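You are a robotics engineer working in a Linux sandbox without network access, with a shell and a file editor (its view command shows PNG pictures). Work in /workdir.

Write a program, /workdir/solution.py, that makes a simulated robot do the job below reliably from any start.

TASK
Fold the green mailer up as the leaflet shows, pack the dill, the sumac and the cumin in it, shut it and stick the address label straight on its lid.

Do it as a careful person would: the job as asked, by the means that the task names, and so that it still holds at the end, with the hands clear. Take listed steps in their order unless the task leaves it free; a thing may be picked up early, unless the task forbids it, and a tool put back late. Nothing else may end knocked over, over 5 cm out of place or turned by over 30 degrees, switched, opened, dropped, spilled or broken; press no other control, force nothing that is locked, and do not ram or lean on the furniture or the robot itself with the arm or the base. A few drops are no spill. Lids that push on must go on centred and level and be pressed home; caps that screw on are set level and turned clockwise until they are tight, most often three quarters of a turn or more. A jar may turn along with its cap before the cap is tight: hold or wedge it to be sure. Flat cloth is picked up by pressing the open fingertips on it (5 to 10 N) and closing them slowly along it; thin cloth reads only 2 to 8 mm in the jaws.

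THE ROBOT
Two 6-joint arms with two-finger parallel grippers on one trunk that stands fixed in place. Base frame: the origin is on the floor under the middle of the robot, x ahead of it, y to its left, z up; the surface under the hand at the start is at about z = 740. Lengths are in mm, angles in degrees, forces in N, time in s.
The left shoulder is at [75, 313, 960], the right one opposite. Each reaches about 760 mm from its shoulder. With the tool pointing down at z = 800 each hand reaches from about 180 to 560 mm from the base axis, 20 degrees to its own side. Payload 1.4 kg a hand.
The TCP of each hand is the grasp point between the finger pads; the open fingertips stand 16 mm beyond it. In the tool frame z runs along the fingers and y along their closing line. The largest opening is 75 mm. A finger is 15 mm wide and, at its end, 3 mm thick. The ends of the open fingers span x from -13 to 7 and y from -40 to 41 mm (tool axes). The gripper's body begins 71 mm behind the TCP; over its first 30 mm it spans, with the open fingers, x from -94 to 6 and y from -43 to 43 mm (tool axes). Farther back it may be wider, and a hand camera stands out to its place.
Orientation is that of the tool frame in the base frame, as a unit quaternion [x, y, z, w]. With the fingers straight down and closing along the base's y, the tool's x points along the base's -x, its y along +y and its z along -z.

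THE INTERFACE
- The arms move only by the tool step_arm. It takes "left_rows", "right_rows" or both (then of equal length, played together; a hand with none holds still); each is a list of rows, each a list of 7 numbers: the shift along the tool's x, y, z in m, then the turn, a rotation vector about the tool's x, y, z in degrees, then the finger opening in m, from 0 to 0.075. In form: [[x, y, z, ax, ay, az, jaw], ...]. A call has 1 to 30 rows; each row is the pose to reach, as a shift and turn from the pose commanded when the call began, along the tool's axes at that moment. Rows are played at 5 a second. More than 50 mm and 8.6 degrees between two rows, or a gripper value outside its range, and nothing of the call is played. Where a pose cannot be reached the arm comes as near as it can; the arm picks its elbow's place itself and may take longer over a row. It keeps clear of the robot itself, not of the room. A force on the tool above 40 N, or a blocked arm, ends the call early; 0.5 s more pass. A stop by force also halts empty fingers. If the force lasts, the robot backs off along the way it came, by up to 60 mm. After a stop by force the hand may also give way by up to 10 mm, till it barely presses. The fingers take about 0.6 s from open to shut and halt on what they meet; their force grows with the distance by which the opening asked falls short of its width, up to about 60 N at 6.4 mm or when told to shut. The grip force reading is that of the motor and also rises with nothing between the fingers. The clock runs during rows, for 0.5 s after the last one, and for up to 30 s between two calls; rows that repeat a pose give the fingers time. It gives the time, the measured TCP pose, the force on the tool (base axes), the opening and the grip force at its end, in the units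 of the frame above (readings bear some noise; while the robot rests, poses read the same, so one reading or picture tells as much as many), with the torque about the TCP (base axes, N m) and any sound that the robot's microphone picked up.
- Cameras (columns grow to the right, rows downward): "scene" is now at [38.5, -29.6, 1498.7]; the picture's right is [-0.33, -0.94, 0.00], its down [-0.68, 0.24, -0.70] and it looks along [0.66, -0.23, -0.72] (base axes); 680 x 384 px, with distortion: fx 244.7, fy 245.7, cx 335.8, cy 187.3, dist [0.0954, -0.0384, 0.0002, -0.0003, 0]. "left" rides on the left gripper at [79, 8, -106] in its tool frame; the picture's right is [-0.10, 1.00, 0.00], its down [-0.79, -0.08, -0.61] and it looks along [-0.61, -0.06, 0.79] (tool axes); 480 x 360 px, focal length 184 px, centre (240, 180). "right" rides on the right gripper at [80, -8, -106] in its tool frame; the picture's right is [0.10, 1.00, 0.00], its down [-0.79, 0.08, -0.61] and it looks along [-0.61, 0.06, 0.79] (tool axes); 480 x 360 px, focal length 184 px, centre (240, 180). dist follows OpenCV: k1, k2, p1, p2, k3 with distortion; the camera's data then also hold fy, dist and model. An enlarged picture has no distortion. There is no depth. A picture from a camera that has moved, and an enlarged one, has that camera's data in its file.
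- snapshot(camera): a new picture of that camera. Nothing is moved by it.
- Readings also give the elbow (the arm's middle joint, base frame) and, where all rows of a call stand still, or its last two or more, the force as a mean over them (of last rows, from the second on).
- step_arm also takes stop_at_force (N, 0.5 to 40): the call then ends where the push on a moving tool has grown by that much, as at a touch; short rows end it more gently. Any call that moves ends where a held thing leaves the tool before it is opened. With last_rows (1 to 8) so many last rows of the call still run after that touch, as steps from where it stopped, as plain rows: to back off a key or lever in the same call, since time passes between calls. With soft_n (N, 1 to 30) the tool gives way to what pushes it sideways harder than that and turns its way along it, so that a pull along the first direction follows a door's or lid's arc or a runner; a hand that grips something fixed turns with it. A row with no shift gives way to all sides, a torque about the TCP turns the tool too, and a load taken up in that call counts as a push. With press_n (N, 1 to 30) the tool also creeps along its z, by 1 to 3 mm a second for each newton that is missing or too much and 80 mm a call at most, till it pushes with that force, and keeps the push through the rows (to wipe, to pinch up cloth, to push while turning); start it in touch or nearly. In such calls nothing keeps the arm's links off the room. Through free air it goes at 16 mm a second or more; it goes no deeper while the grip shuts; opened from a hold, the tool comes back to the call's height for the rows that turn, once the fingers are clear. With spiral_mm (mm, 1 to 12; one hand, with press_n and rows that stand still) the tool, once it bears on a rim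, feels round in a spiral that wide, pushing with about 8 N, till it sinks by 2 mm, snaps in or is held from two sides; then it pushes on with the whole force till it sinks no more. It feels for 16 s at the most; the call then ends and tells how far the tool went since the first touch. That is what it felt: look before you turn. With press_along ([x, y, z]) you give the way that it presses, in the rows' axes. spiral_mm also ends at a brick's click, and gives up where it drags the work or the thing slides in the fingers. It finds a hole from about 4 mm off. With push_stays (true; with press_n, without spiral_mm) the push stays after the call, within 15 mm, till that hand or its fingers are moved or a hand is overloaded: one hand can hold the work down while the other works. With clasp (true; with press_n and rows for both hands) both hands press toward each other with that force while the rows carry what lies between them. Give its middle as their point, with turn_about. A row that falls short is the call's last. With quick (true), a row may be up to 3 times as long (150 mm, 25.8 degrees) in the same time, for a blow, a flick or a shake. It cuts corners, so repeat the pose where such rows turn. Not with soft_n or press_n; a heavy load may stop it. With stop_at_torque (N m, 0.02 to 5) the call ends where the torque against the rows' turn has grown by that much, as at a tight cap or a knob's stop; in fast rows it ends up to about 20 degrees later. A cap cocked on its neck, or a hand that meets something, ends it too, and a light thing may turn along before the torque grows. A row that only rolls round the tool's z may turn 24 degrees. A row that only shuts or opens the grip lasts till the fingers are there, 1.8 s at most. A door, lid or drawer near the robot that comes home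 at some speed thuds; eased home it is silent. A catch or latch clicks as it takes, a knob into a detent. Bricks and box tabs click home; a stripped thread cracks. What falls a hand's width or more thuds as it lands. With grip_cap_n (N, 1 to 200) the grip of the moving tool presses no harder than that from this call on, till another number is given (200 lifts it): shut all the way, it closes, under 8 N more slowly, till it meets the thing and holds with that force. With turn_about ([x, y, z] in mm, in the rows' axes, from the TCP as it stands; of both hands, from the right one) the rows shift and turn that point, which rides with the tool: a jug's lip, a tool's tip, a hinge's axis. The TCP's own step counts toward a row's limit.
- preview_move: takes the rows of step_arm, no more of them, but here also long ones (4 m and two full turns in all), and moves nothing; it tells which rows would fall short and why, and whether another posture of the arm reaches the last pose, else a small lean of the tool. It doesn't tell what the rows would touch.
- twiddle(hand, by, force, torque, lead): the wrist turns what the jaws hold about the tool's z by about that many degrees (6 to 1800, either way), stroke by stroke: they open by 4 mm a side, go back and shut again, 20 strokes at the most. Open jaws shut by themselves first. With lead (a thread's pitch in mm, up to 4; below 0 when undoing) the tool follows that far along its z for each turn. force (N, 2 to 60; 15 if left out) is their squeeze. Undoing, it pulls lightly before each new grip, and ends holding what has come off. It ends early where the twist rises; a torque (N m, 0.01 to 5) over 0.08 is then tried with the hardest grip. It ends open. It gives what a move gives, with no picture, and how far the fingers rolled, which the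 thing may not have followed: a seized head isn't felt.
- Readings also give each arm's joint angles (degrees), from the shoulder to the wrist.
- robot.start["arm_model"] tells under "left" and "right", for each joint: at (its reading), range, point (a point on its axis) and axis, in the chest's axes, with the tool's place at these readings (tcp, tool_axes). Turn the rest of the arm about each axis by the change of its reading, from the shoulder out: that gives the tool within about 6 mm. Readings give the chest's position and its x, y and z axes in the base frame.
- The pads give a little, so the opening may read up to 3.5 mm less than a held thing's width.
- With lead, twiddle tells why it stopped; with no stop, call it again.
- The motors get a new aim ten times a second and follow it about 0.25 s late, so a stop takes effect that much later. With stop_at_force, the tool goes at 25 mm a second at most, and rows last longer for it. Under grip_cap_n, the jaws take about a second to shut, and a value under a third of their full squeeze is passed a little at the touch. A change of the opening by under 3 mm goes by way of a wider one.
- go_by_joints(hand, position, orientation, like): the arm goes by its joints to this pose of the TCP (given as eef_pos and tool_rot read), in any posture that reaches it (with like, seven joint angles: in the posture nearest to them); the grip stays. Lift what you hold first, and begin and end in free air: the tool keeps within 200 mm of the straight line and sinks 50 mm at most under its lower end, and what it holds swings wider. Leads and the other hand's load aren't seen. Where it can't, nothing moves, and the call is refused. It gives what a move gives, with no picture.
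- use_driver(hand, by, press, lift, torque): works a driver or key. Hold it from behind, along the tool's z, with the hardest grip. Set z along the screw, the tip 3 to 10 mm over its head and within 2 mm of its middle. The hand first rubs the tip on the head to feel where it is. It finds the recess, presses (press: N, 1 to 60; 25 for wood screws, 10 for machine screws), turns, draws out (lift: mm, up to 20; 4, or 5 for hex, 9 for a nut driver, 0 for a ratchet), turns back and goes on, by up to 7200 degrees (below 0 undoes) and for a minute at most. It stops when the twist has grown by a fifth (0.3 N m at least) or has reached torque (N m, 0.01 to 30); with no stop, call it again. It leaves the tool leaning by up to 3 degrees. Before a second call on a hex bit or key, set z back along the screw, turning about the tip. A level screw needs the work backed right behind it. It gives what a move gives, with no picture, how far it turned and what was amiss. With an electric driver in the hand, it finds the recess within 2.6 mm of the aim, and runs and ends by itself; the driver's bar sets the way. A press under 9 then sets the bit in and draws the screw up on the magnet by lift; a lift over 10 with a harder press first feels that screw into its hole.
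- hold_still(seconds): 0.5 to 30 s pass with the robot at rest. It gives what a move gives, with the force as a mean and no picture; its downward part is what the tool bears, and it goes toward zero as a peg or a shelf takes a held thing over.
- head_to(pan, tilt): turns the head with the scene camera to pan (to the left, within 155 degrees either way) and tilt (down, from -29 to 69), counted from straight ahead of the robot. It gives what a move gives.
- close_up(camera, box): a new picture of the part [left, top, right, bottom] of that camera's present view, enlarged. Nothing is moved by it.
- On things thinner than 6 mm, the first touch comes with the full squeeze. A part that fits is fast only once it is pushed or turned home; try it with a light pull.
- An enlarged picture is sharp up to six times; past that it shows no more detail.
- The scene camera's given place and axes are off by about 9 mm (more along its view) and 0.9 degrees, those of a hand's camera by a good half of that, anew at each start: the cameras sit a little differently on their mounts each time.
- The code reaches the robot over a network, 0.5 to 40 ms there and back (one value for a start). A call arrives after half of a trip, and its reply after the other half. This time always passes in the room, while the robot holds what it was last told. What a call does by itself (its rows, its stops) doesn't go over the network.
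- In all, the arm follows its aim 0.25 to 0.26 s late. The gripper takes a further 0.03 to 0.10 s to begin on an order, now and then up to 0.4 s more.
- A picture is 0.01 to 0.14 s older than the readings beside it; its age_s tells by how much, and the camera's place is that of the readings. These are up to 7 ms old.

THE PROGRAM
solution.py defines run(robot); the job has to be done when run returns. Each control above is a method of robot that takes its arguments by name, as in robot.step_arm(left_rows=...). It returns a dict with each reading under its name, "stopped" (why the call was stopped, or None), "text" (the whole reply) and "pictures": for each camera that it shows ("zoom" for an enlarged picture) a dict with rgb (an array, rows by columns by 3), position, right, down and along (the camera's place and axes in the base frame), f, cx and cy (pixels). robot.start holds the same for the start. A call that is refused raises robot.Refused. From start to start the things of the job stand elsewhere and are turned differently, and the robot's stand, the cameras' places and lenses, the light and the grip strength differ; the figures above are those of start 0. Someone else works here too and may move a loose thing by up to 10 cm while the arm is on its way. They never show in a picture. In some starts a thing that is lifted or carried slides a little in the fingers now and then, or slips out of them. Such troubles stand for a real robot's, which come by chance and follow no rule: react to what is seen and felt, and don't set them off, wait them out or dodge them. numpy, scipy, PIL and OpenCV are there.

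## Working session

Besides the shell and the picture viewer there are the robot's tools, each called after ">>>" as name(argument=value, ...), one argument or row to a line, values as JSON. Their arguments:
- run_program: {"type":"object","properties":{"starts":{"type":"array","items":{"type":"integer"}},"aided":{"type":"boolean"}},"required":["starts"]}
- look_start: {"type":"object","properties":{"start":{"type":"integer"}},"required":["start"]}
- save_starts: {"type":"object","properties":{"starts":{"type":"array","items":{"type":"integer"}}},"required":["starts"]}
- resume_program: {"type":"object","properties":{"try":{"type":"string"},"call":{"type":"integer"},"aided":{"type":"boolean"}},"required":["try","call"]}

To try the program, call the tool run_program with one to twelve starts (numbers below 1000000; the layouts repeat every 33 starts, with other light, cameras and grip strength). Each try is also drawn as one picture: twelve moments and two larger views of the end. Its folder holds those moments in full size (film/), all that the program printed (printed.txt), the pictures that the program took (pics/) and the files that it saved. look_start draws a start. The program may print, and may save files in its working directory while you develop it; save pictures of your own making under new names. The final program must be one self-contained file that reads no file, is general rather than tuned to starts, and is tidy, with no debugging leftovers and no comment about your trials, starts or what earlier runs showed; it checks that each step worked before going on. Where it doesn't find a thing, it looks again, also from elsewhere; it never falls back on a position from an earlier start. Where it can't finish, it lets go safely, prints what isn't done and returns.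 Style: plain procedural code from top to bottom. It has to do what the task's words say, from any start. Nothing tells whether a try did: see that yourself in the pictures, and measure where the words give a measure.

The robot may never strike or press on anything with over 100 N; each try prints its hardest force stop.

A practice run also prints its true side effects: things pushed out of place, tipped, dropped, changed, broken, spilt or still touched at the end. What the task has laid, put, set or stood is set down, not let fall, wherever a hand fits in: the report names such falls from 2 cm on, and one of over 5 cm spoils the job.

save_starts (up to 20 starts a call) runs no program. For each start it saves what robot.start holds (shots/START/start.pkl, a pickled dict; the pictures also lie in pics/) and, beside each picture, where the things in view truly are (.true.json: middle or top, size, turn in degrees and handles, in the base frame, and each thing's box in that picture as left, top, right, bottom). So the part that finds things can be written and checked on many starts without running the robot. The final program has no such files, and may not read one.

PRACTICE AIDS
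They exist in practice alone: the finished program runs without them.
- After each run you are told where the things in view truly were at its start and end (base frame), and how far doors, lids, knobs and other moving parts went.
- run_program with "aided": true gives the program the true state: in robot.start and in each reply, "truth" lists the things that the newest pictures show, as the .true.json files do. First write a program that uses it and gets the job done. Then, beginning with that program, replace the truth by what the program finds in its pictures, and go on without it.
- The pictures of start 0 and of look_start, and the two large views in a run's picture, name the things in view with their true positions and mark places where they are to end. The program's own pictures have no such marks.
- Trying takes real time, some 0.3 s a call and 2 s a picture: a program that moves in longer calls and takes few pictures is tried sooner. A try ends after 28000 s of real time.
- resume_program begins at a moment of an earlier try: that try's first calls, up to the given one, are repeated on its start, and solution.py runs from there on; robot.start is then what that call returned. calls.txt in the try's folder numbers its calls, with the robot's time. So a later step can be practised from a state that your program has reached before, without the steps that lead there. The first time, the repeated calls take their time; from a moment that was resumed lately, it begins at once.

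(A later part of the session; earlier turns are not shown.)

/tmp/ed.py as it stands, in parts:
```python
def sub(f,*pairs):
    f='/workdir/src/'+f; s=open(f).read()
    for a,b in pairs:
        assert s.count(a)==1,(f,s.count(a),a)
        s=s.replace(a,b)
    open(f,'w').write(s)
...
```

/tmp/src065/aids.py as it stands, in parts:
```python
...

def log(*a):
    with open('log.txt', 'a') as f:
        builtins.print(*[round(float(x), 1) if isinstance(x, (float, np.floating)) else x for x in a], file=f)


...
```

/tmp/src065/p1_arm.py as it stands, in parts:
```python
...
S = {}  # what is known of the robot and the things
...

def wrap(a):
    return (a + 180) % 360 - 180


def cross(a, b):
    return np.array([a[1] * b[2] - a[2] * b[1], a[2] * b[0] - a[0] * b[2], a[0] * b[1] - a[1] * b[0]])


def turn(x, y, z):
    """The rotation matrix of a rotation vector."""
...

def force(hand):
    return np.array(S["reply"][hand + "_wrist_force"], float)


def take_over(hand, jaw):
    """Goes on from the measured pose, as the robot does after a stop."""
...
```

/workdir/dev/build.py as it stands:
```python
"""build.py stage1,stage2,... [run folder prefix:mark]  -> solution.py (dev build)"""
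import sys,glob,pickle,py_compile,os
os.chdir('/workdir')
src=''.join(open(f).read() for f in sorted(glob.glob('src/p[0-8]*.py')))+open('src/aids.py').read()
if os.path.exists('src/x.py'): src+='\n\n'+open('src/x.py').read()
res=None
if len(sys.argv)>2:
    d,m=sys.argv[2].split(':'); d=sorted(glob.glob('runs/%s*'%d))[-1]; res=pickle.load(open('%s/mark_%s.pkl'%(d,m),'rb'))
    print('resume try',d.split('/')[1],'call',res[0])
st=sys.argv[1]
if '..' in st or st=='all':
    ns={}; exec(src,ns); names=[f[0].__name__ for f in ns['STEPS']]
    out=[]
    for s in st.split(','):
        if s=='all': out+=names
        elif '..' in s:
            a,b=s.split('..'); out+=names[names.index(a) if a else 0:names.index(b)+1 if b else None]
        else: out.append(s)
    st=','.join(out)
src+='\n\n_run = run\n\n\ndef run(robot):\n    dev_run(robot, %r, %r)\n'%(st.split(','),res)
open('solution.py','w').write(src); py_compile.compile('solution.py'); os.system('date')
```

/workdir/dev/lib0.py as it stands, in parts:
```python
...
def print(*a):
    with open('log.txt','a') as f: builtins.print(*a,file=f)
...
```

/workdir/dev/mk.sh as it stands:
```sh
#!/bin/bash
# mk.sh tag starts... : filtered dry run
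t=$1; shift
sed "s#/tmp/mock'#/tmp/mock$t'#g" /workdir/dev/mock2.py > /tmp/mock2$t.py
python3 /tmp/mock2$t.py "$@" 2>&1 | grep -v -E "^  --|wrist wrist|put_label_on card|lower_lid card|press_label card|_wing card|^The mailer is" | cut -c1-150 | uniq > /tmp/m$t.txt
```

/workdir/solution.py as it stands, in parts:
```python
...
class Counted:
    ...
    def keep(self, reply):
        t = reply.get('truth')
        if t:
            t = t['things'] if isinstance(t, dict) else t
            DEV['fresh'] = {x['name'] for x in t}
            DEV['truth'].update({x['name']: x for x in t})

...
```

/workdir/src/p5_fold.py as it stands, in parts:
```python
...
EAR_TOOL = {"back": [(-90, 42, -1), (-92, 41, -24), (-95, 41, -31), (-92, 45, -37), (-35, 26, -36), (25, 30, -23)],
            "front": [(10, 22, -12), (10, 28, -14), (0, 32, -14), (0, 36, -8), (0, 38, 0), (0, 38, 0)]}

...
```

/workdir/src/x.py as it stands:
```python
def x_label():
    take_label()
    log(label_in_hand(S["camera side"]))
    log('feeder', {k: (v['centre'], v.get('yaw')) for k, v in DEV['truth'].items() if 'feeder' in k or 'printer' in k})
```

```bash
cd /workdir; for s in 49 52 61 41 53 82 85 38; do echo "## $s"; grep -A40 "MARK calibrate" runs/066_start$s/log.txt | grep -v "^seen\|MARK\|look#\|^feeder" | grep -v "     label \[[0-9]* -[0-9]* -[0-9]* 75\]" | sed 's/^ *//; s/ t[0-9]* / /' | tr '\n' '|' | cut -c1-760; echo; done
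```

```text
## 49
label [ 435.  -349.1  -79.8   75. ] 0 50|#73 deep R[274 -108 74] e[1 0 0] F[-1 -3 3] op41.2 g0|box[419 -59 -68]|label [277 -97 75] yaw -12.0 tilt 0 z [75 76] |#76 raised R[271 -115 80] e[-1 0 0] F[0 -1 0] op12.2 g0|label [277 -97 79] yaw -12.0 tilt 0 z [75 84] |#78 pinched R[271 -114 82] e[-1 2 2] F[0 0 -1]|label [278 -95 83] yaw -12.0 tilt 1 z [75 91] |#80 peeled R[275 -106 138] e[1 -1 -2] F[-1 1 -4]|label [280 -92 125] yaw -12.0 tilt 43 z [101 149] |in hand [ 3.5 -4.5 -1.  -2.8] 0.8|label [56 -6 109] yaw 35.0 tilt 31 z [91 127] |[ 4.6 -4.5 -1. ]|

## 52
label [ 394.3 -328.9 -108.6   75. ] 0 55|#77 deep R[283 15 77] e[-1 0 0] F[-1 -1 2] op37.9 g0|box[358 -46 -89]|label [286 29 75] yaw -20.0 tilt 0 z [75 76] |#80 raised R[282 7 80] e[1 -1 -1] F[2 0 -4] op12.1 g0|label [286 30 78] yaw -20.0 tilt 0 z [75 82] |#82 pinched R[282 9 82] e[1 0 1] F[0 1 0]|label [287 31 82] yaw -20.0 tilt 0 z [75 89] |#84 peeled R[284 19 142] e[-1 1 1] F[1 0 -3]|label [287 37 129] yaw -20.0 tilt 38 z [108 151] |in hand [-0.6 -0.8 -0.4 -2.8] 0.9|label [59 5 105] yaw 59.0 tilt 32 z [87 123] |[-0.2 -0.8 -0.4]|

## 61
label [ 440.5 -380.  -102.8   75. ] 0 50|#77 deep R[354 -127 77] e[1 1 1] F[-1 -2 3] op40.8 g0|box[463 -7 -76]|label [357 -117 75] yaw -27.0 tilt 0 z [75 76] |#81 raised R[349 -133 81] e[-1 1 -1] F[0 -3 0] op12.0 g0|label [358 -117 79] yaw -27.0 tilt 0 z [75 83] |#83 pinched R[349 -131 84] e[0 3 1] F[0 -2 0]|label [359 -115 83] yaw -27.0 tilt 0 z [75 91] |#85 peeled R[355 -124 142] e[1 1 0] F[1 1 -3]|label [362 -111 128] yaw -28.0 tilt 43 z [104 152] |in hand [-0.7 -5.5 -0.5 -3.2] 0.7|label [57 -1 108] yaw 47.0 tilt 31 z [89 126] |[-0.2 -5.5 -0.5]|

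## 41
label [ 386.9 -273.2 -103.3   75. ] 0 50|#77 deep R[304 45 77] e[-1 0 0] F[1 -3 2] op40.9 g0|box[392 32 -102]|label [303 58 75] yaw -1.0 tilt 0 z [75 76] |#80 raised R[305 39 84] e[1 1 1] F[0 1 -3] op12.2 g0|label [303 59 80] yaw -1.0 tilt 0 z [75 84] |#82 pinched R[304 40 85] e[0 2 2] F[0 0 -1]|label [303 60 83] yaw -2.0 tilt 1 z [75 91] |#84 peeled R[303 50 145] e[-2 2 2] F[1 2 -3]|label [301 66 130] yaw -1.0 tilt 43 z [106 154] |in hand [-2.2 -3.6 -0.8 -3.5] 0.9|label [58 3 105] yaw 59.0 tilt 32 z [87 123] |[-1.4 -3.6 -0.8]|

## 53
label [ 460.7 -350.2  -92.3   75. ] 0 50|#78 deep R[312 187 76] e[0 0 0] F[0 -1 3] op41.1 g0|box[474 8 -125]|label [303 197 75] yaw 33.0 tilt 0 z [75 76] |#81 raised R[317 180 82] e[0 -1 0] F[-1 -1 -1] op12.1 g0|label [303 198 79] yaw 33.0 tilt 0 z [75 84] |#83 pinched R[315 181 83] e[-1 0 1] F[-1 1 0]|label [301 199 83] yaw 33.0 tilt 0 z [75 91] |#85 peeled R[310 189 142] e[-1 0 -1] F[0 0 -2]|label [299 204 126] yaw 33.0 tilt 43 z [103 150] |in hand [-3.8 -4.1 -0.5 -3.3] 0.9|label [59 2 106] yaw 60.0 tilt 32 z [88 124] |[-3.3 -4.1 -0.5]|

## 82
label [ 443.4 -357.7  -79.3   75. ] 0 50|#75 deep R[275 -109 76] e[1 0 1] F[-1 -2 2] op40.8 g0|box[425 -68 -68]|label [277 -97 75] yaw -12.0 tilt 0 z [75 76] |#77 raised R[272 -117 80] e[-1 -1 -1] F[1 3 -3] op11.9 g0|label [277 -97 79] yaw -12.0 tilt 0 z [75 83] |#79 pinched R[271 -116 82] e[-1 0 1] F[1 1 0]|label [278 -95 83] yaw -12.0 tilt 0 z [75 90] |#81 peeled R[275 -107 141] e[0 -1 0] F[1 3 -2]|label [281 -92 128] yaw -12.0 tilt 43 z [104 152] |in hand [ 4.2 -2.6 -1.2 -2.8] 0.9|label [52 -4 109] yaw 34.0 tilt 31 z [91 127] |[ 5.5 -2.6 -1.2]|

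## 85
label [ 398.9 -327.8 -108.7   75. ] 0 50|#77 deep R[282 19 77] e[0 1 1] F[-1 -2 2] op41.0 g0|box[363 -45 -89]|label [286 29 75] yaw -20.0 tilt 0 z [75 76] |#80 raised R[280 12 82] e[0 0 0] F[1 -2 1] op12.1 g0|label [287 30 80] yaw -20.0 tilt 0 z [75 85] |#82 pinched R[282 12 83] e[2 0 1] F[0 0 1]|label [287 32 83] yaw -19.0 tilt 0 z [75 91] |#84 peeled R[284 21 142] e[0 0 0] F[0 1 -3]|label [288 37 128] yaw -19.0 tilt 43 z [104 152] |in hand [-1.6 -2.9  0.4 -3.4] 0.9|label [60 3 104] yaw 60.0 tilt 32 z [86 123] |[-2.  -2.9  0.4]|

## 38
label [ 555.8 -315.2 -111.6   75. ] 0 60|#76 deep R[200 220 80] e[-1 0 0] F[-1 -1 2] op35.0 g0|box[445 -30 -119]|label [198 235 75] yaw 7.0 tilt 0 z [75 76] |#78 raised R[201 215 83] e[-1 0 0] F[-2 2 -3] op12.0 g0|label [198 235 78] yaw 7.0 tilt 0 z [75 80] |#80 pinched R[201 216 85] e[-1 1 1] F[-1 3 2]|label [198 237 81] yaw 7.0 tilt 0 z [75 88] |#82 peeled R[201 222 138] e[1 -3 -5] F[0 1 -2]|label [198 240 123] yaw 7.0 tilt 35 z [103 143] |in hand [-4.8 -6.6 -1.3 -3.5] 0.8|label [57 -1 109] yaw 59.0 tilt 31 z [91 127] |[-3.4 -6.6 -1.3]|
```

```bash
cd /workdir && rm src/x.py && cat > dev/final.py <<'EOF'
"""final.py [out] : the tidy program, without the practice hooks"""
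import ast,glob,os,re,sys,builtins
os.chdir('/workdir')
HOOKS={'log','rq','peek','lpeek','see','angs','mark','note_miss','note_reply','note_frame','note_look','note_tin','note_label','note_trouble','log_label'}
src=''.join(open(f).read() for f in sorted(glob.glob('src/p[0-8]*.py')))
tree=ast.parse(src); lines=src.split('\n'); drop=set(); keep=set()
for n in ast.walk(tree):
    if isinstance(n,ast.stmt):
        hook=isinstance(n,ast.Expr) and isinstance(n.value,ast.Call) and getattr(n.value.func,'id',None) in HOOKS
        if hook: drop|=set(range(n.lineno,n.end_lineno+1))
        else: keep.add(n.lineno)
assert not drop&keep,[lines[i-1] for i in drop&keep]
out='\n'.join(l for i,l in enumerate(lines,1) if i not in drop)
tree=ast.parse(out)
top={n.name for n in tree.body if isinstance(n,(ast.FunctionDef,ast.ClassDef))}|{t.id for n in tree.body if isinstance(n,ast.Assign) for x in n.targets for t in ast.walk(x) if isinstance(t,ast.Name)}
top|={(a.asname or a.name) for n in tree.body if isinstance(n,(ast.Import,ast.ImportFrom)) for a in n.names}
used={n.id for n in ast.walk(tree) if isinstance(n,ast.Name) and isinstance(n.ctx,ast.Load)}
print('unused top:',sorted(top-used-{'run'}))
for f in tree.body:
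    if isinstance(f,ast.FunctionDef):
        st={n.id for n in ast.walk(f) if isinstance(n,ast.Name) and isinstance(n.ctx,ast.Store)}|{a.arg for n in ast.walk(f) if isinstance(n,ast.arguments) for a in n.args+([n.vararg] if n.vararg else [])+([n.kwarg] if n.kwarg else [])}|{n.name for n in ast.walk(f) if isinstance(n,ast.FunctionDef) and n is not f}|{n.name for n in ast.walk(f) if isinstance(n,ast.ExceptHandler) and n.name}
        ld={n.id for n in ast.walk(f) if isinstance(n,ast.Name) and isinstance(n.ctx,ast.Load)}
        if st-ld-{'_'}: print(f.name,'unused',st-ld-{'_'})
        if ld-st-top-set(dir(builtins)): print(f.name,'UNDEFINED',ld-st-top-set(dir(builtins)))
print(len(out.split('\n')),'lines; longest',max(map(len,out.split('\n'))),'; over 140:',sum(len(l)>140 for l in out.split('\n')))
open(sys.argv[1] if len(sys.argv)>1 else 'solution.py','w').write(out)
EOF
python3 dev/final.py /tmp/final.py
```

```text
unused top: ['force', 'wrap']
2199 lines; longest 161 ; over 140: 5
```

```bash
cd /workdir && cat src/p3_box.py
```

```text
# ---------------------------------------------------------------- the mailer's panels

# The right half of the flat blank. For each panel: the panel that it hangs on, the x or y of its crease,
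# the angles that the crease can take, and the panel's corners.
MIDDLE_PANELS = {
    "base": (None, 46.5, (0, 56), [(93, -46.5), (93, 46.5)]),
    "front": ("base", -46.5, (-10, 96), [(0, -87.5), (5.5, -89), (9.5, -93), (11, -98.5), (89.5, -98.5), (89.5, -46.5)]),
    "back": ("base", 46.5, (-6, 110), [(89.5, 46.5), (89.5, 99)]),
    "lid": ("back", 99, (-15, 94), [(81.7, 99), (81.7, 188)]),
    "tuck": ("lid", 188, (-10, 120), [(77, 188), (77, 213), (75.3, 221.5), (70.7, 228.3), (64, 232.8), (56, 234.5)])}
SIDE_PANELS = {
    "front ear": ("front", 89.5, (-20, 130), [(89.5, -96.5), (106, -96), (131, -81), (131, -52.5), (127.5, -49), (89.5, -49)]),
    "back ear": ("back", 89.5, (-20, 130), [(89.5, 49), (127.5, 49), (131, 52.5), (131, 81.5), (106, 96.5), (89.5, 96.7)]),
    "outer": ("base", 93, (0, 92), [(93, -47.7), (145.7, -47.7), (145.7, 47.7), (93, 47.7)]),
    "top": ("outer", 145.7, (0, 92), [(145.7, -43.5), (152.8, -43.2), (152.8, 43.2), (145.7, 43.5)]),
    "inner": ("top", 152.8, (0, 110), [(152.8, -43.2), (202.5, -40.5), (202.5, 40.5), (152.8, 43.2)]),
    "wing": ("lid", 81.7, (-45, 120), [(81.7, 101), (94, 104.5), (100, 108), (112, 119), (125, 139), (125, 166), (81.7, 181)])}


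def all_panels():
    panels = {}
    for name, (parent, y, span, half) in MIDDLE_PANELS.items():
        axis = (-1, 0, 0) if name in ("base", "front") else (1, 0, 0)
        corners = half + [(-x, y) for x, y in half[::-1] if x]
        panels[name] = dict(parent=parent, hinge=(0, y), axis=axis, span=span, corners=corners)
    for hand, side in SIDE.items():
        for name, (parent, x, span, corners) in SIDE_PANELS.items():
            panels[f"{hand} {name}"] = dict(parent=parent if parent in panels else f"{hand} {parent}", hinge=(side * x, 0),
                                            axis=(0, -side, 0), span=span, corners=[(side * x, y) for x, y in corners[::side]])
    for name, p in panels.items():
        p.update(hinge=np.r_[p["hinge"], CARD / 2], axis=np.array(p["axis"], float), corners=np.insert(p["corners"], 2, 0.0, 1),
                 line=[name] + (panels[p["parent"]]["line"] if p["parent"] else []))
    return panels


PANELS = all_panels()
NAMES = list(PANELS)


def panel(fold, name):
    """Shift and turn that take a panel from the flat blank to where these crease angles put it.

    The base's angle is by how much the whole mailer is tipped back.
    """
    p, R = np.zeros(3), np.eye(3)
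    for part in PANELS[name]["line"][::-1]:
        if fold.get(part, 0):
            Q, o = turn(*PANELS[part]["axis"] * fold[part]), PANELS[part]["hinge"]
            p, R = p + R @ (o - Q @ o), R @ Q
    return p, R


def on(fold, name, P):
    p, R = panel(fold, name)
    return p + np.asarray(P, float) @ R.T


def panel_map():
    """The flat blank at 4 pixels a mm from (-210, -110) on, with each panel's number plus one."""
    image = np.zeros((1400, 1680), np.uint8)
    for k, name in enumerate(NAMES):
        cv2.fillPoly(image, [np.round((PANELS[name]["corners"][:, :2] + [210, 110]) * 4).astype(np.int32)], k + 1)
    return image


PANEL_MAP = panel_map()


def panel_at(P):
    """The number of the panel at these points of the flat blank, or -1."""
    index = np.clip((P[..., :2] + [210, 110]) * 4 + 0.5, 0, [1679, 1399]).astype(int)
    return PANEL_MAP[index[..., 1], index[..., 0]].astype(int) - 1


def panel_edges():
    """Points along all panels' edges in the flat blank, their outward normals and their panels' numbers."""
    rows = []
    for k, name in enumerate(NAMES):
        corners = PANELS[name]["corners"]
        for a, b in zip(corners, np.roll(corners, -1, 0)):
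            count = round(np.linalg.norm(b - a) / 7)
            rows += [(a + (b - a) * (i + 0.5) / count, cross(unit(b - a), UP), k) for i in range(count)]
    return [np.array(column) for column in zip(*rows)]


EDGE, OUTWARD, OWNER = panel_edges()
IS_CUT = panel_at(EDGE + 0.7 * OUTWARD) < 0
HANGS_ON = np.array([[part in PANELS[name]["line"] for name in NAMES] for part in NAMES])


# ---------------------------------------------------------------- finding the mailer in any state

def card_look(cam):
    """For each pixel: how green it is, how like table or cut card it is, its green less its red, and its brightness."""
    rgb = cv2.GaussianBlur(cam["rgb"].astype(np.float32), (0, 0), 0.7)
    table, card, warm, bright = S["colours"]
    green = (greenness(rgb) - table) / (card - table) > 0.62
    brown = (warmth(rgb) > 0.62 * warm) & (rgb[..., 0] > 0.38 * bright) & ~green
    brown = cv2.dilate(brown.astype(np.uint8), np.ones((5, 5))) & ~green
    return np.dstack([green, brown, rgb[..., 1] - rgb[..., 0], np.log(rgb[..., 1] + 8)]).astype(np.float32)


def panel_poses(place, fold):
    """The shifts and turns of all panels in the base frame."""
    poses = {None: frame(place)}
    for name, part in PANELS.items():
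        (p, R), Q = poses[part["parent"]], turn(*part["axis"] * fold.get(name, 0))
        poses[name] = p + R @ (part["hinge"] - Q @ part["hinge"]), R @ Q
    return [np.array(column) for column in zip(*(poses[name] for name in NAMES))]


def visible_edges(cam, place, fold):
    """The edge points that should show in a picture.

    Gives their panels, their places and pixels, the edge's normals in the picture, and whether the edge should
    show by its colour (against the table, or as a cut) or only by the shade behind it.
    """
    shifts, turns = panel_poses(place, fold)
    eye = np.einsum("kji,kj->ki", turns, cam["position"] - shifts)
    flat = EDGE + OUTWARD * 0.8 * ~IS_CUT[:, None] + UP * CARD * (eye[OWNER, 2:] > CARD / 2)
    P = shifts[OWNER] + np.einsum("nij,nj->ni", turns[OWNER], flat)
    out, along = (np.einsum("nij,nj->ni", turns[OWNER], v) for v in (OUTWARD, np.cross(UP, OUTWARD)))
    ray = P - cam["position"]
    view = ray / np.linalg.norm(ray, axis=1)[:, None]
    side = np.cross(view, along)
    across = np.linalg.norm(side, axis=1)
    side *= (np.sign((side * out).sum(1)) / (across + 1e-9))[:, None]
    rays = np.einsum("kji,snj->ksni", turns, ray + np.array([-0.4, -2.5, 3.0])[:, None, None] * side, optimize=True)
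    far = (CARD / 2 - eye[:, 2, None, None]) / (rays[..., 2] + 1e-9)
    hit = panel_at(eye[:, None, None] + far[..., None] * rays) == np.arange(len(NAMES))[:, None, None]
    hidden = (hit[:, 0] & (far[:, 0] < 0.998) & (np.arange(len(NAMES))[:, None] != OWNER)).any(0)
    coloured = ~hit[:, 2].any(0) | IS_CUT & ((out * view).sum(1) < -0.55)
    shaded = IS_CUT & ((out * view).sum(1) > -0.1) & ~(hit[:, 2] & (far[:, 2] < 1.02)).any(0)
    uv = project(cam, P)
    normal = project(cam, P + side) - uv
    keep = ~hidden & hit[:, 1].any(0) & (coloured | shaded) & (across > 0.35)
    keep &= (uv > 5).all(1) & (uv < np.array(cam["rgb"].shape[1::-1]) - 5).all(1)
    return OWNER[keep], P[keep], uv[keep], (normal / np.linalg.norm(normal, axis=1)[:, None])[keep], coloured[keep]


def find_edges(look, uv, normal, coloured, reach):
    """How far outward of each pixel the card's edge lies, within reach, and a vote for each point.

    The vote is 1 where an edge was found, -1 where there plainly is none, and 0 where something hides it.
    """
    s = np.arange(-reach - 3, reach + 3.1, 0.5)
    green, brown, tint, light = np.moveaxis(sample(look, uv[:, None] + s[None, :, None] * normal[:, None]), 2, 0)
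    by_colour = (tint[:, 4:-8] - tint[:, 8:-4]) * (green[:, 1:-11] > 0.5) * (brown[:, 11:-1] > 0.5)
    by_shade = 30 * (light[:, 4:-8] - light[:, 8:-4]) * (green[:, 1:-11] > 0.5) * (green[:, 11:-1] > 0.5)
    step = np.where(coloured[:, None], by_colour, by_shade)
    peak = (step > 6) & (step >= cv2.dilate(step, np.ones((1, 7))))
    offset = s[6:-6][np.where(peak, np.abs(s[6:-6]), 99).argmin(1)]
    near = np.abs(s) <= 5
    plain = coloured & ((green[:, near].mean(1) > 0.9) | (brown[:, near].mean(1) > 0.9))
    return offset, np.where(peak.any(1), 1, -1 * plain)


def votes_for(cam, look, place, fold, reach=2):
    owner, _, uv, normal, coloured = visible_edges(cam, place, fold)
    return owner, find_edges(look, uv, normal, coloured, reach)[1] if len(owner) else owner


def fit_mailer(cam, look, place, fold, reaches):
    """Moves the mailer's place and crease angles a little, so that its edges lie on those in the picture."""
    spread = np.array([30, 30, 15] + [S["play"][name] for name in NAMES], float)
    spread[3] = spread[3] if fold["base"] > 7 else 0.01
    x = guess = np.r_[place, [fold.get(name, 0) for name in NAMES]]
    for reach in reaches:
        place, fold = x[:3], dict(zip(NAMES, x[3:]))
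        owner, P, uv, normal, coloured = visible_edges(cam, place, fold)
        if len(owner) < 10:
            break
        offset, vote = find_edges(look, uv, normal, coloured, reach)
        shifts, turns = panel_poses(place, fold)
        ways = [np.tile(e, (len(P), 1)) for e in np.eye(3)[:2]] + [np.cross(UP, P - frame(place)[0]) / 57.3]
        ways += [np.cross(R @ part["axis"], P - p - R @ part["hinge"]) / 57.3 * HANGS_ON[k, owner, None]
                 for k, (part, p, R) in enumerate(zip(PANELS.values(), shifts, turns))]
        J = ((project(cam, P + np.array(ways)) - uv) * normal).sum(2).T
        change = np.zeros(len(x))
        for scale in max(0.8, reach / 4) * np.array([3, 2, 1, 1]):
            weight = (vote > 0) / (scale ** 2 + (offset - J @ change) ** 2) ** 2 * scale ** 2 / 4
            change = np.linalg.solve(J.T * weight @ J + np.diag(spread ** -2.0), J.T @ (weight * offset) + (guess - x) / spread ** 2)
        x = x + change
        x[3:5] = np.clip(x[3:5], [0, -10], [60, 96])
    return x[:3], dict(zip(NAMES, x[3:]))


def match_mailer(cam, look, place, fold):
    """The place at which the mailer's shadow shape covers the most green and the least table in the picture."""
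    scale = 5 * cam["f"] / np.linalg.norm(to_world([0, 0, 0], place) - cam["position"])
    evidence = cv2.resize(look[..., 0] - look[..., 1], None, fx=1 / scale, fy=1 / scale, interpolation=cv2.INTER_AREA)
    evidence, best = cv2.copyMakeBorder(evidence, *[60] * 4, cv2.BORDER_CONSTANT), (-np.inf,)
    for yaw in place[2] + np.arange(-30, 31, 5):
        middle, shape = project(cam, to_world([0, 0, 0], place)), np.zeros((121, 121), np.float32)
        for part, p, R in zip(PANELS.values(), *panel_poses([*place[:2], yaw], fold)):
            corners = (project(cam, p + part["corners"] @ R.T) - middle) / scale + 60
            cv2.fillPoly(shape, [np.round(corners * 16).astype(np.int32)], 1, shift=4)
        shape = cv2.erode(shape, np.ones((2, 2)))
        _, score, _, pixel = cv2.minMaxLoc(cv2.matchTemplate(evidence, shape, cv2.TM_CCORR))
        best = max(best, (score, yaw, pixel))
    goal = np.array(best[2]) * scale
    return np.r_[least_squares(lambda x: project(cam, [*x, TABLE]) - goal, place[:2], x_scale=100).x, best[1]]


def bent(fold, name, angle):
    """The fold with one crease at another angle. Tipping the base leaves the back wall as it stands."""
    more = {"back": fold["back"] + angle - fold["base"]} if name == "base" else {}
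    return {**fold, **more, name: angle}


def track_mailer(cam, look, place, fold):
    """Fits the mailer, and tries other angles for each crease whose panels the picture contradicts."""
    place, fold = fit_mailer(cam, look, place, fold, (16, 8, 4, 3))
    for k, name in 2 * list(enumerate(NAMES)):
        owner, vote = votes_for(cam, look, place, fold)
        own = vote[~HANGS_ON[NAMES.index("back"), owner] if name == "base" else HANGS_ON[k, owner]]
        if S["play"][name] < 2 or (own < 0).sum() < max(3, 0.2 * (own != 0).sum()):
            continue
        angles = np.arange(*PANELS[name]["span"], 2 if name in ("base", "back", "lid") else 4)
        scores = [votes_for(cam, look, place, bent(fold, name, a), 4)[1].sum() - abs(a - fold[name]) / 50 for a in angles]
        rough = place, bent(fold, name, angles[np.argmax(scores)])
        fits = [(place, fold), fit_mailer(cam, look, *rough, (10, 5, 3)), rough]
        place, fold = fits[np.argmax([votes_for(cam, look, *fit)[1].sum() - odds for fit, odds in zip(fits, (0, 2, 8))])]
    vote = votes_for(cam, look, place, fold)[1]
    return vote.sum(), (vote < 0).sum(), place, fold


def see_mailer(cam, place, fold):
    """The mailer's place and fold in a picture, near those guesses or wherever else it fits better."""
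    look = card_look(cam)
    best = track_mailer(cam, look, place, fold)
    elsewhere = match_mailer(cam, look, best[2], best[3])
    if (np.abs(elsewhere - best[2]) > [7, 7, 5]).any() or best[1] > 0.15 * best[0]:
        best = max(best, track_mailer(cam, look, match_mailer(cam, look, place, fold), fold), key=lambda fit: fit[0])
    return best


def zoom_on_mailer(fold):
    corners = np.vstack([p + part["corners"] @ R.T for part, p, R in zip(PANELS.values(), *panel_poses(S["box"], fold))])
    middle, cam = (corners.min(0) + corners.max(0)) / 2, shifted(S["wide"], S["head"])
    extent = np.abs(project(cam, corners) - project(cam, middle)).max(0) * [0.6, 1]
    return scene_zoom(middle, max(115, 1.1 * extent.max() * np.linalg.norm(middle - cam["position"]) / cam["f"] + 20))


def locate(expected=None):
    """Finds the mailer from the head, with the angles of its three long creases.

    For creases that have just been bent, it tries both the expected angles and those they had before.
    """
    expected, last = expected or {}, S["box"]
    free = ["front", "back", "lid", *expected]
    S["play"] = {name: 6 if name in free else 0.3 if name == "base" else 1.2 for name in NAMES}
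    for _ in range(4):
        guess = {**S["fold"], **expected}
        zoom = zoom_on_mailer(guess)
        fit = see_mailer(zoom, S["box"], guess)
        if guess != S["fold"]:
            unbent = see_mailer(zoom, S["box"], S["fold"])
            fit = unbent if unbent[0] > fit[0] + 5 else fit
        score, against, place, fold = fit
        note_look(score, against, place, fold, free)
        if score > max(35, 2 * against):
            moved, S["box"] = np.linalg.norm(place[:2] - S["box"][:2]), place
            if moved < 35:
                S["fold"].update({name: fold[name] for name in free})
                return
        else:
            cam = scene_view()
            S["box"] = match_mailer(cam, card_look(cam), S["box"], guess)
    S["box"] = last
    raise Trouble("the mailer was not found")


def need(name, angle):
    if S["fold"][name] < angle:
        raise Trouble(f"the {name} crease stands at only {S['fold'][name]:.0f} degrees")


def approach(**paths):
    """Travels toward the mailer, and makes sure that it still lies where it was seen."""
    travel(**paths)
    place, fold = S["box"], dict(S["fold"])
    locate()
    if (np.abs(S["box"] - place) > [9, 9, 5]).any():
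        raise Trouble("the mailer has moved")
    S["box"], S["fold"] = place, fold
```

```bash
cd /workdir && grep -n "wrap(\|force(" src/*.py dev/*.py | grep -v "stop_at_force" | cut -c1-110 | head -8; cat > /tmp/e.py <<'EOF'
exec(open('dev/ed.py').read())
sub('p1_arm.py',('''def wrap(a):
    return (a + 180) % 360 - 180


''',''),('''def force(hand):
    return np.array(S["reply"][hand + "_wrist_force"], float)


''',''))
sub('aids.py',('def log(*a):','''def wrap(a):
    return (a + 180) % 360 - 180


def force(hand):
    return np.array(S["reply"][hand + "_wrist_force"], float)


def log(*a):'''))
EOF
python3 /tmp/e.py; python3 dev/final.py /tmp/final.py; python3 dev/build.py all; (dev/mk.sh a 30 8 >/dev/null 2>&1; tail -n 12 /tmp/ma.txt | cut -c1-160)
```

```text
src/aids.py:90:        out += [h[0].upper() + fmt(to_box(tip)), 'e' + fmt(B.T @ (tip - aim[0])), 'F' + fmt(B.T
src/p1_arm.py:49:def wrap(a):
src/p1_arm.py:176:def force(hand):
unused top: []
2191 lines; longest 161 ; over 140: 5
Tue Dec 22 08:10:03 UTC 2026
call 38 raise_lid right body 2 yawm row 9
call 41 raise_lid right body 5 yawm row 0
call 97 right_ears OBST 9 cam feeder row 4/5
call 98 right_ears OBST 1 cam feeder row 1/5
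call 130 right_side OBST 4 body feeder row 10/11
call 131 right_side OBST 9 body feeder row 0/3
calls 269 clock 652
START 8
call 96 right_ears OBST 7 cam feeder row 2/5
call 129 right_side OBST 4 body feeder row 10/11
call 130 right_side OBST 9 body feeder row 0/3
calls 265 clock 643
```

```bash
cd /workdir && sed -i 's/(0, 36, -8), (0, 38, 0), (0, 38, 0)\]}/(0, 36, -8), (0, 35, 0), (0, 33, 0)]}/' src/p5_fold.py && python3 dev/build.py all && (dev/mk.sh a 30 8 >/dev/null 2>&1; grep "START\|OBST" /tmp/ma.txt | cut -c1-160)
```

```text
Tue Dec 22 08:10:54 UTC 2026
START 30
call 33 raise_lid OBST 4 body dill row 18/19
call 97 right_ears OBST 9 cam feeder row 3/4
call 98 right_ears OBST 1 cam feeder row 1/5
call 130 right_side OBST 4 body feeder row 10/11
call 131 right_side OBST 9 body feeder row 0/3
START 8
call 96 right_ears OBST 10 cam feeder row 2/4
call 129 right_side OBST 4 body feeder row 10/11
call 130 right_side OBST 9 body feeder row 0/3
```

>>> run_program(
  starts=[134,135,144,150,152,154,156,159,164,141,136,162],
)

```text
start 134: the program ran to its end; ended at 749 s after 470 calls; force stops 2, the hardest at 40 N; side effects: none; picture: runs/067_start134/film.png
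truly, at the start (base frame, mm): green mailer middle [452.0, 48.0, 741.0], turned -96.0 degrees; dill middle [434.0, 388.0, 759.0], turned -18.0 degrees; green mailer inside top [456.0, 48.0, 743.0], turned -96.0 degrees; sumac middle [461.0, 469.0, 759.0], turned -18.0 degrees; cumin middle [488.0, 550.0, 759.0], turned -18.0 degrees; address label middle [457.0, -256.0, 815.0], turned -95.0 degrees; label feeder middle [505.0, -260.0, 777.0], turned -95.0 degrees; white parcel board middle [461.0, 469.0, 744.0], turned -18.0 degrees; green mailer right inner wall middle [434.0, -129.0, 741.0], turned to 0.0 degrees (shut 90.0, open 0.0); green mailer right wall top middle [437.0, -101.0, 741.0], turned to -0.0 degrees (shut 90.0, open 0.0); green mailer right front ear middle [370.0, -54.0, 741.0], turned to -0.0 degrees (shut 90.0, open 0.0); green mailer right outer wall middle [440.0, -71.0, 741.0], turned to -0.0 degrees (shut 90.0, open 0.0); green mailer right back ear middle [512.0, -68.0, 741.0], turned to 0.0 degrees (shut 90.0, open 0.0)
truly, at the end (base frame, mm): green mailer middle [375.0, 108.0, 741.0], turned -90.0 degrees; dill middle [434.0, 388.0, 759.0], turned -18.0 degrees; green mailer inside top [379.0, 108.0, 743.0], turned -90.0 degrees; sumac middle [461.0, 469.0, 759.0], turned -18.0 degrees; cumin middle [488.0, 550.0, 759.0], turned -18.0 degrees; address label middle [457.0, -256.0, 815.0], turned -95.0 degrees; green mailer left wall top middle [375.0, 237.0, 786.0], turned to 17.1 degrees (shut 90.0, open 0.0); white parcel board middle [461.0, 469.0, 744.0], turned -18.0 degrees; green mailer left inner wall middle [375.0, 216.0, 803.0], turned to 80.1 degrees (shut 90.0, open 0.0); green mailer left front ear middle [343.0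, 199.0, 770.0], turned to 88.7 degrees (shut 90.0, open 0.0); green mailer left lid wing middle [440.0, 210.0, 838.0], turned to 0.1 degrees (shut 90.0, open 0.0); green mailer left outer wall middle [375.0, 219.0, 762.0], turned to 50.7 degrees (shut 90.0, open 0.0); green mailer left back ear middle [406.0, 202.0, 770.0], turned to 81.2 degrees (shut 90.0, open 0.0); label feeder middle [505.0, -260.0, 777.0], turned -95.0 degrees; green mailer tuck flap middle [453.0, 109.0, 904.0], turned to 0.7 degrees (shut 90.0, open 0.0); green mailer front wall middle [323.0, 108.0, 767.0], turned to 78.1 degrees (shut 90.0, open 0.0)
truly, parts that move: green mailer right inner wall turns from 90 (shut) to 0 (open) degrees: 0 at the start, 0 to 4.2 on the way, 1 at the end; green mailer right wall top turns from 90 (shut) to 0 (open) degrees: -0 at the start, -0.7 to 4.9 on the way, 1 at the end; green mailer right front ear turns from 90 (shut) to 0 (open) degrees: -0 at the start, -1.9 to 159.6 on the way, 88.1 at the end; green mailer right outer wall turns from 90 (shut) to 0 (open) degrees: -0 at the start, -0.4 to 7.2 on the way, 0 at the end; green mailer right back ear turns from 90 (shut) to 0 (open) degrees: 0 at the start, -3.5 to 147.2 on the way, 83.9 at the end; green mailer left inner wall turns from 90 (shut) to 0 (open) degrees: -0 at the start, -0 to 134.3 on the way, 80.1 at the end; green mailer left front ear turns from 90 (shut) to 0 (open) degrees: -0 at the start, -1.9 to 164 on the way, 88.7 at the end; green mailer left wall top turns from 90 (shut) to 0 (open) degrees: -0 at the start, -7.6 to 98.3 on the way, 17.1 at the end
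Trouble in left_side: the left outer crease stands at only -0 degrees.
Trouble in left_side: stopped in row 8 (right hand): the force on the tool passed its limit at 40 N (the readings are from after the stop); the commanded pose is now the measured one.
Trouble in left_side: the mailer was not found.
Trouble in left_side: stopped in row 24 (left hand): the force on the tool passed its limit at 40 N (the readings are from after the stop); the commanded pose is now the measured one.
Trouble in left_side: the left inner crease stands at only 58 degrees.
Not done: rolling the left side in, rolling the right side in, packing the tins, bending the tuck flap, bending the right wing, bending the left wing, lowering the lid, shutting the lid, putting the label on, pressing the label down.

start 135: the program ran to its end; ended at 830 s after 564 calls; force stops 0; side effects: none; picture: runs/067_start135/film.png
truly, at the start (base frame, mm): green mailer middle [336.0, 95.0, 741.0], turned -74.0 degrees; dill middle [396.0, 424.0, 759.0], turned -106.0 degrees; green mailer inside top [340.0, 96.0, 743.0], turned -74.0 degrees; sumac middle [478.0, 401.0, 759.0], turned -106.0 degrees; cumin middle [560.0, 378.0, 759.0], turned -106.0 degrees; address label middle [379.0, -282.0, 815.0], turned -56.0 degrees; green mailer right front ear middle [299.0, -31.0, 741.0], turned to -0.0 degrees (shut 90.0, open 0.0); green mailer right outer wall middle [370.0, -20.0, 741.0], turned to -0.0 degrees (shut 90.0, open 0.0); green mailer front wall middle [267.0, 74.0, 741.0], turned to 0.0 degrees (shut 90.0, open 0.0); green mailer right wall top middle [378.0, -49.0, 741.0], turned to -0.0 degrees (shut 90.0, open 0.0); green mailer right inner wall middle [387.0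, -77.0, 741.0], turned to 0.0 degrees (shut 90.0, open 0.0); green mailer right back ear middle [436.0, 10.0, 741.0], turned to 0.0 degrees (shut 90.0, open 0.0); green mailer back wall middle [407.0, 115.0, 741.0], turned to -0.0 degrees (shut 90.0, open 0.0); green mailer left front ear middle [237.0, 180.0, 741.0], turned to -0.0 degrees (shut 90.0, open 0.0); green mailer left outer wall middle [303.0, 210.0, 741.0], turned to -0.0 degrees (shut 90.0, open 0.0); green mailer right lid wing middle [503.0, 39.0, 741.0], turned to 0.0 degrees (shut 90.0, open 0.0)
truly, at the end (base frame, mm): green mailer middle [431.0, 14.0, 741.0], turned -75.0 degrees; cumin middle [425.0, 61.0, 754.0], turned -160.0 degrees; address label middle [439.0, -8.0, 794.0], turned -75.0 degrees; white parcel board middle [478.0, 401.0, 744.0], turned -106.0 degrees; label feeder middle [419.0, -255.0, 777.0], turned -56.0 degrees; green mailer left wall top middle [408.0, 101.0, 795.0], turned to 82.2 degrees (shut 90.0, open 0.0); green mailer left front ear middle [381.0, 94.0, 767.0], turned to 89.4 degrees (shut 90.0, open 0.0); green mailer left outer wall middle [407.0, 104.0, 768.0], turned to 89.5 degrees (shut 90.0, open 0.0); green mailer left inner wall middle [409.0, 97.0, 770.0], turned to 97.0 degrees (shut 90.0, open 0.0)
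truly, parts that move: green mailer right front ear turns from 90 (shut) to 0 (open) degrees: -0 at the start, -2.8 to 161.2 on the way, 89.4 at the end; green mailer right outer wall turns from 90 (shut) to 0 (open) degrees: -0 at the start, -0.1 to 90.3 on the way, 89.5 at the end; green mailer front wall turns from 90 (shut) to 0 (open) degrees: 0 at the start, -1.7 to 135.8 on the way, 88.8 at the end; green mailer right wall top turns from 90 (shut) to 0 (open) degrees: -0 at the start, -0.7 to 97.6 on the way, 81.8 at the end; green mailer right inner wall turns from 90 (shut) to 0 (open) degrees: 0 at the start, 0 to 108.5 on the way, 97.4 at the end; green mailer right back ear turns from 90 (shut) to 0 (open) degrees: 0 at the start, -3.7 to 153.9 on the way, 89.4 at the end; green mailer back wall turns from 90 (shut) to 0 (open) degrees: -0 at the start, -0 to 91.5 on the way, 91.4 at the end; green mailer left front ear turns from 90 (shut) to 0 (open) degrees: -0 at the start, -2.8 to 163.4 on the way, 89.4 at the end
Trouble in pack: the sumac is not where it was seen.
The mailer is folded, packed, shut and labelled.

start 144: the program ran to its end; ended at 823 s after 561 calls; force stops 0; side effects: none; picture: runs/067_start144/film.png
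truly, at the start (base frame, mm): green mailer middle [463.0, 112.0, 741.0], turned -87.0 degrees; dill middle [460.0, 458.0, 759.0], turned -126.0 degrees; green mailer inside top [467.0, 113.0, 743.0], turned -87.0 degrees; sumac middle [530.0, 408.0, 759.0], turned -126.0 degrees; cumin middle [599.0, 359.0, 759.0], turned -126.0 degrees; address label middle [460.0, -213.0, 815.0], turned -82.0 degrees; green mailer right front ear middle [397.0, -1.0, 741.0], turned to -0.0 degrees (shut 90.0, open 0.0); green mailer front wall middle [390.0, 109.0, 741.0], turned to 0.0 degrees (shut 90.0, open 0.0); green mailer right outer wall middle [469.0, -7.0, 741.0], turned to -0.0 degrees (shut 90.0, open 0.0); green mailer right wall top middle [471.0, -37.0, 741.0], turned to -0.0 degrees (shut 90.0, open 0.0); green mailer right inner wall middle [472.0, -66.0, 741.0], turned to 0.0 degrees (shut 90.0, open 0.0); green mailer left front ear middle [386.0, 218.0, 741.0], turned to -0.0 degrees (shut 90.0, open 0.0); green mailer right back ear middle [540.0, 6.0, 741.0], turned to 0.0 degrees (shut 90.0, open 0.0); green mailer back wall middle [536.0, 116.0, 741.0], turned to -0.0 degrees (shut 90.0, open 0.0); green mailer left outer wall middle [457.0, 232.0, 741.0], turned to -0.0 degrees (shut 90.0, open 0.0); label feeder middle [507.0, -206.0, 777.0], turned -82.0 degrees
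truly, at the end (base frame, mm): green mailer middle [388.0, 5.0, 741.0], turned -87.0 degrees; cumin middle [393.0, 57.0, 754.0], turned 169.0 degrees; address label middle [392.0, -11.0, 794.0], turned -87.0 degrees; white parcel board middle [530.0, 408.0, 744.0], turned -126.0 degrees; label feeder middle [507.0, -206.0, 777.0], turned -82.0 degrees; green mailer left wall top middle [384.0, 95.0, 794.0], turned to 91.6 degrees (shut 90.0, open 0.0); green mailer left front ear middle [356.0, 94.0, 767.0], turned to 89.4 degrees (shut 90.0, open 0.0)
truly, parts that move: green mailer right front ear turns from 90 (shut) to 0 (open) degrees: -0 at the start, -2.8 to 159 on the way, 89.4 at the end; green mailer front wall turns from 90 (shut) to 0 (open) degrees: 0 at the start, 0 to 135.8 on the way, 88.8 at the end; green mailer right outer wall turns from 90 (shut) to 0 (open) degrees: -0 at the start, -0.1 to 90.3 on the way, 89.5 at the end; green mailer right wall top turns from 90 (shut) to 0 (open) degrees: -0 at the start, -0.7 to 98.6 on the way, 83.2 at the end; green mailer right inner wall turns from 90 (shut) to 0 (open) degrees: 0 at the start, 0 to 102.8 on the way, 96 at the end; green mailer left front ear turns from 90 (shut) to 0 (open) degrees: -0 at the start, -2.8 to 167.4 on the way, 89.4 at the end; green mailer right back ear turns from 90 (shut) to 0 (open) degrees: 0 at the start, -3.9 to 155.1 on the way, 89.4 at the end; green mailer back wall turns from 90 (shut) to 0 (open) degrees: -0 at the start, -0.1 to 95.1 on the way, 91.4 at the end
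The mailer is folded, packed, shut and labelled.

start 150: the program ran to its end; ended at 800 s after 543 calls; force stops 0; side effects: none; picture: runs/067_start150/film.png
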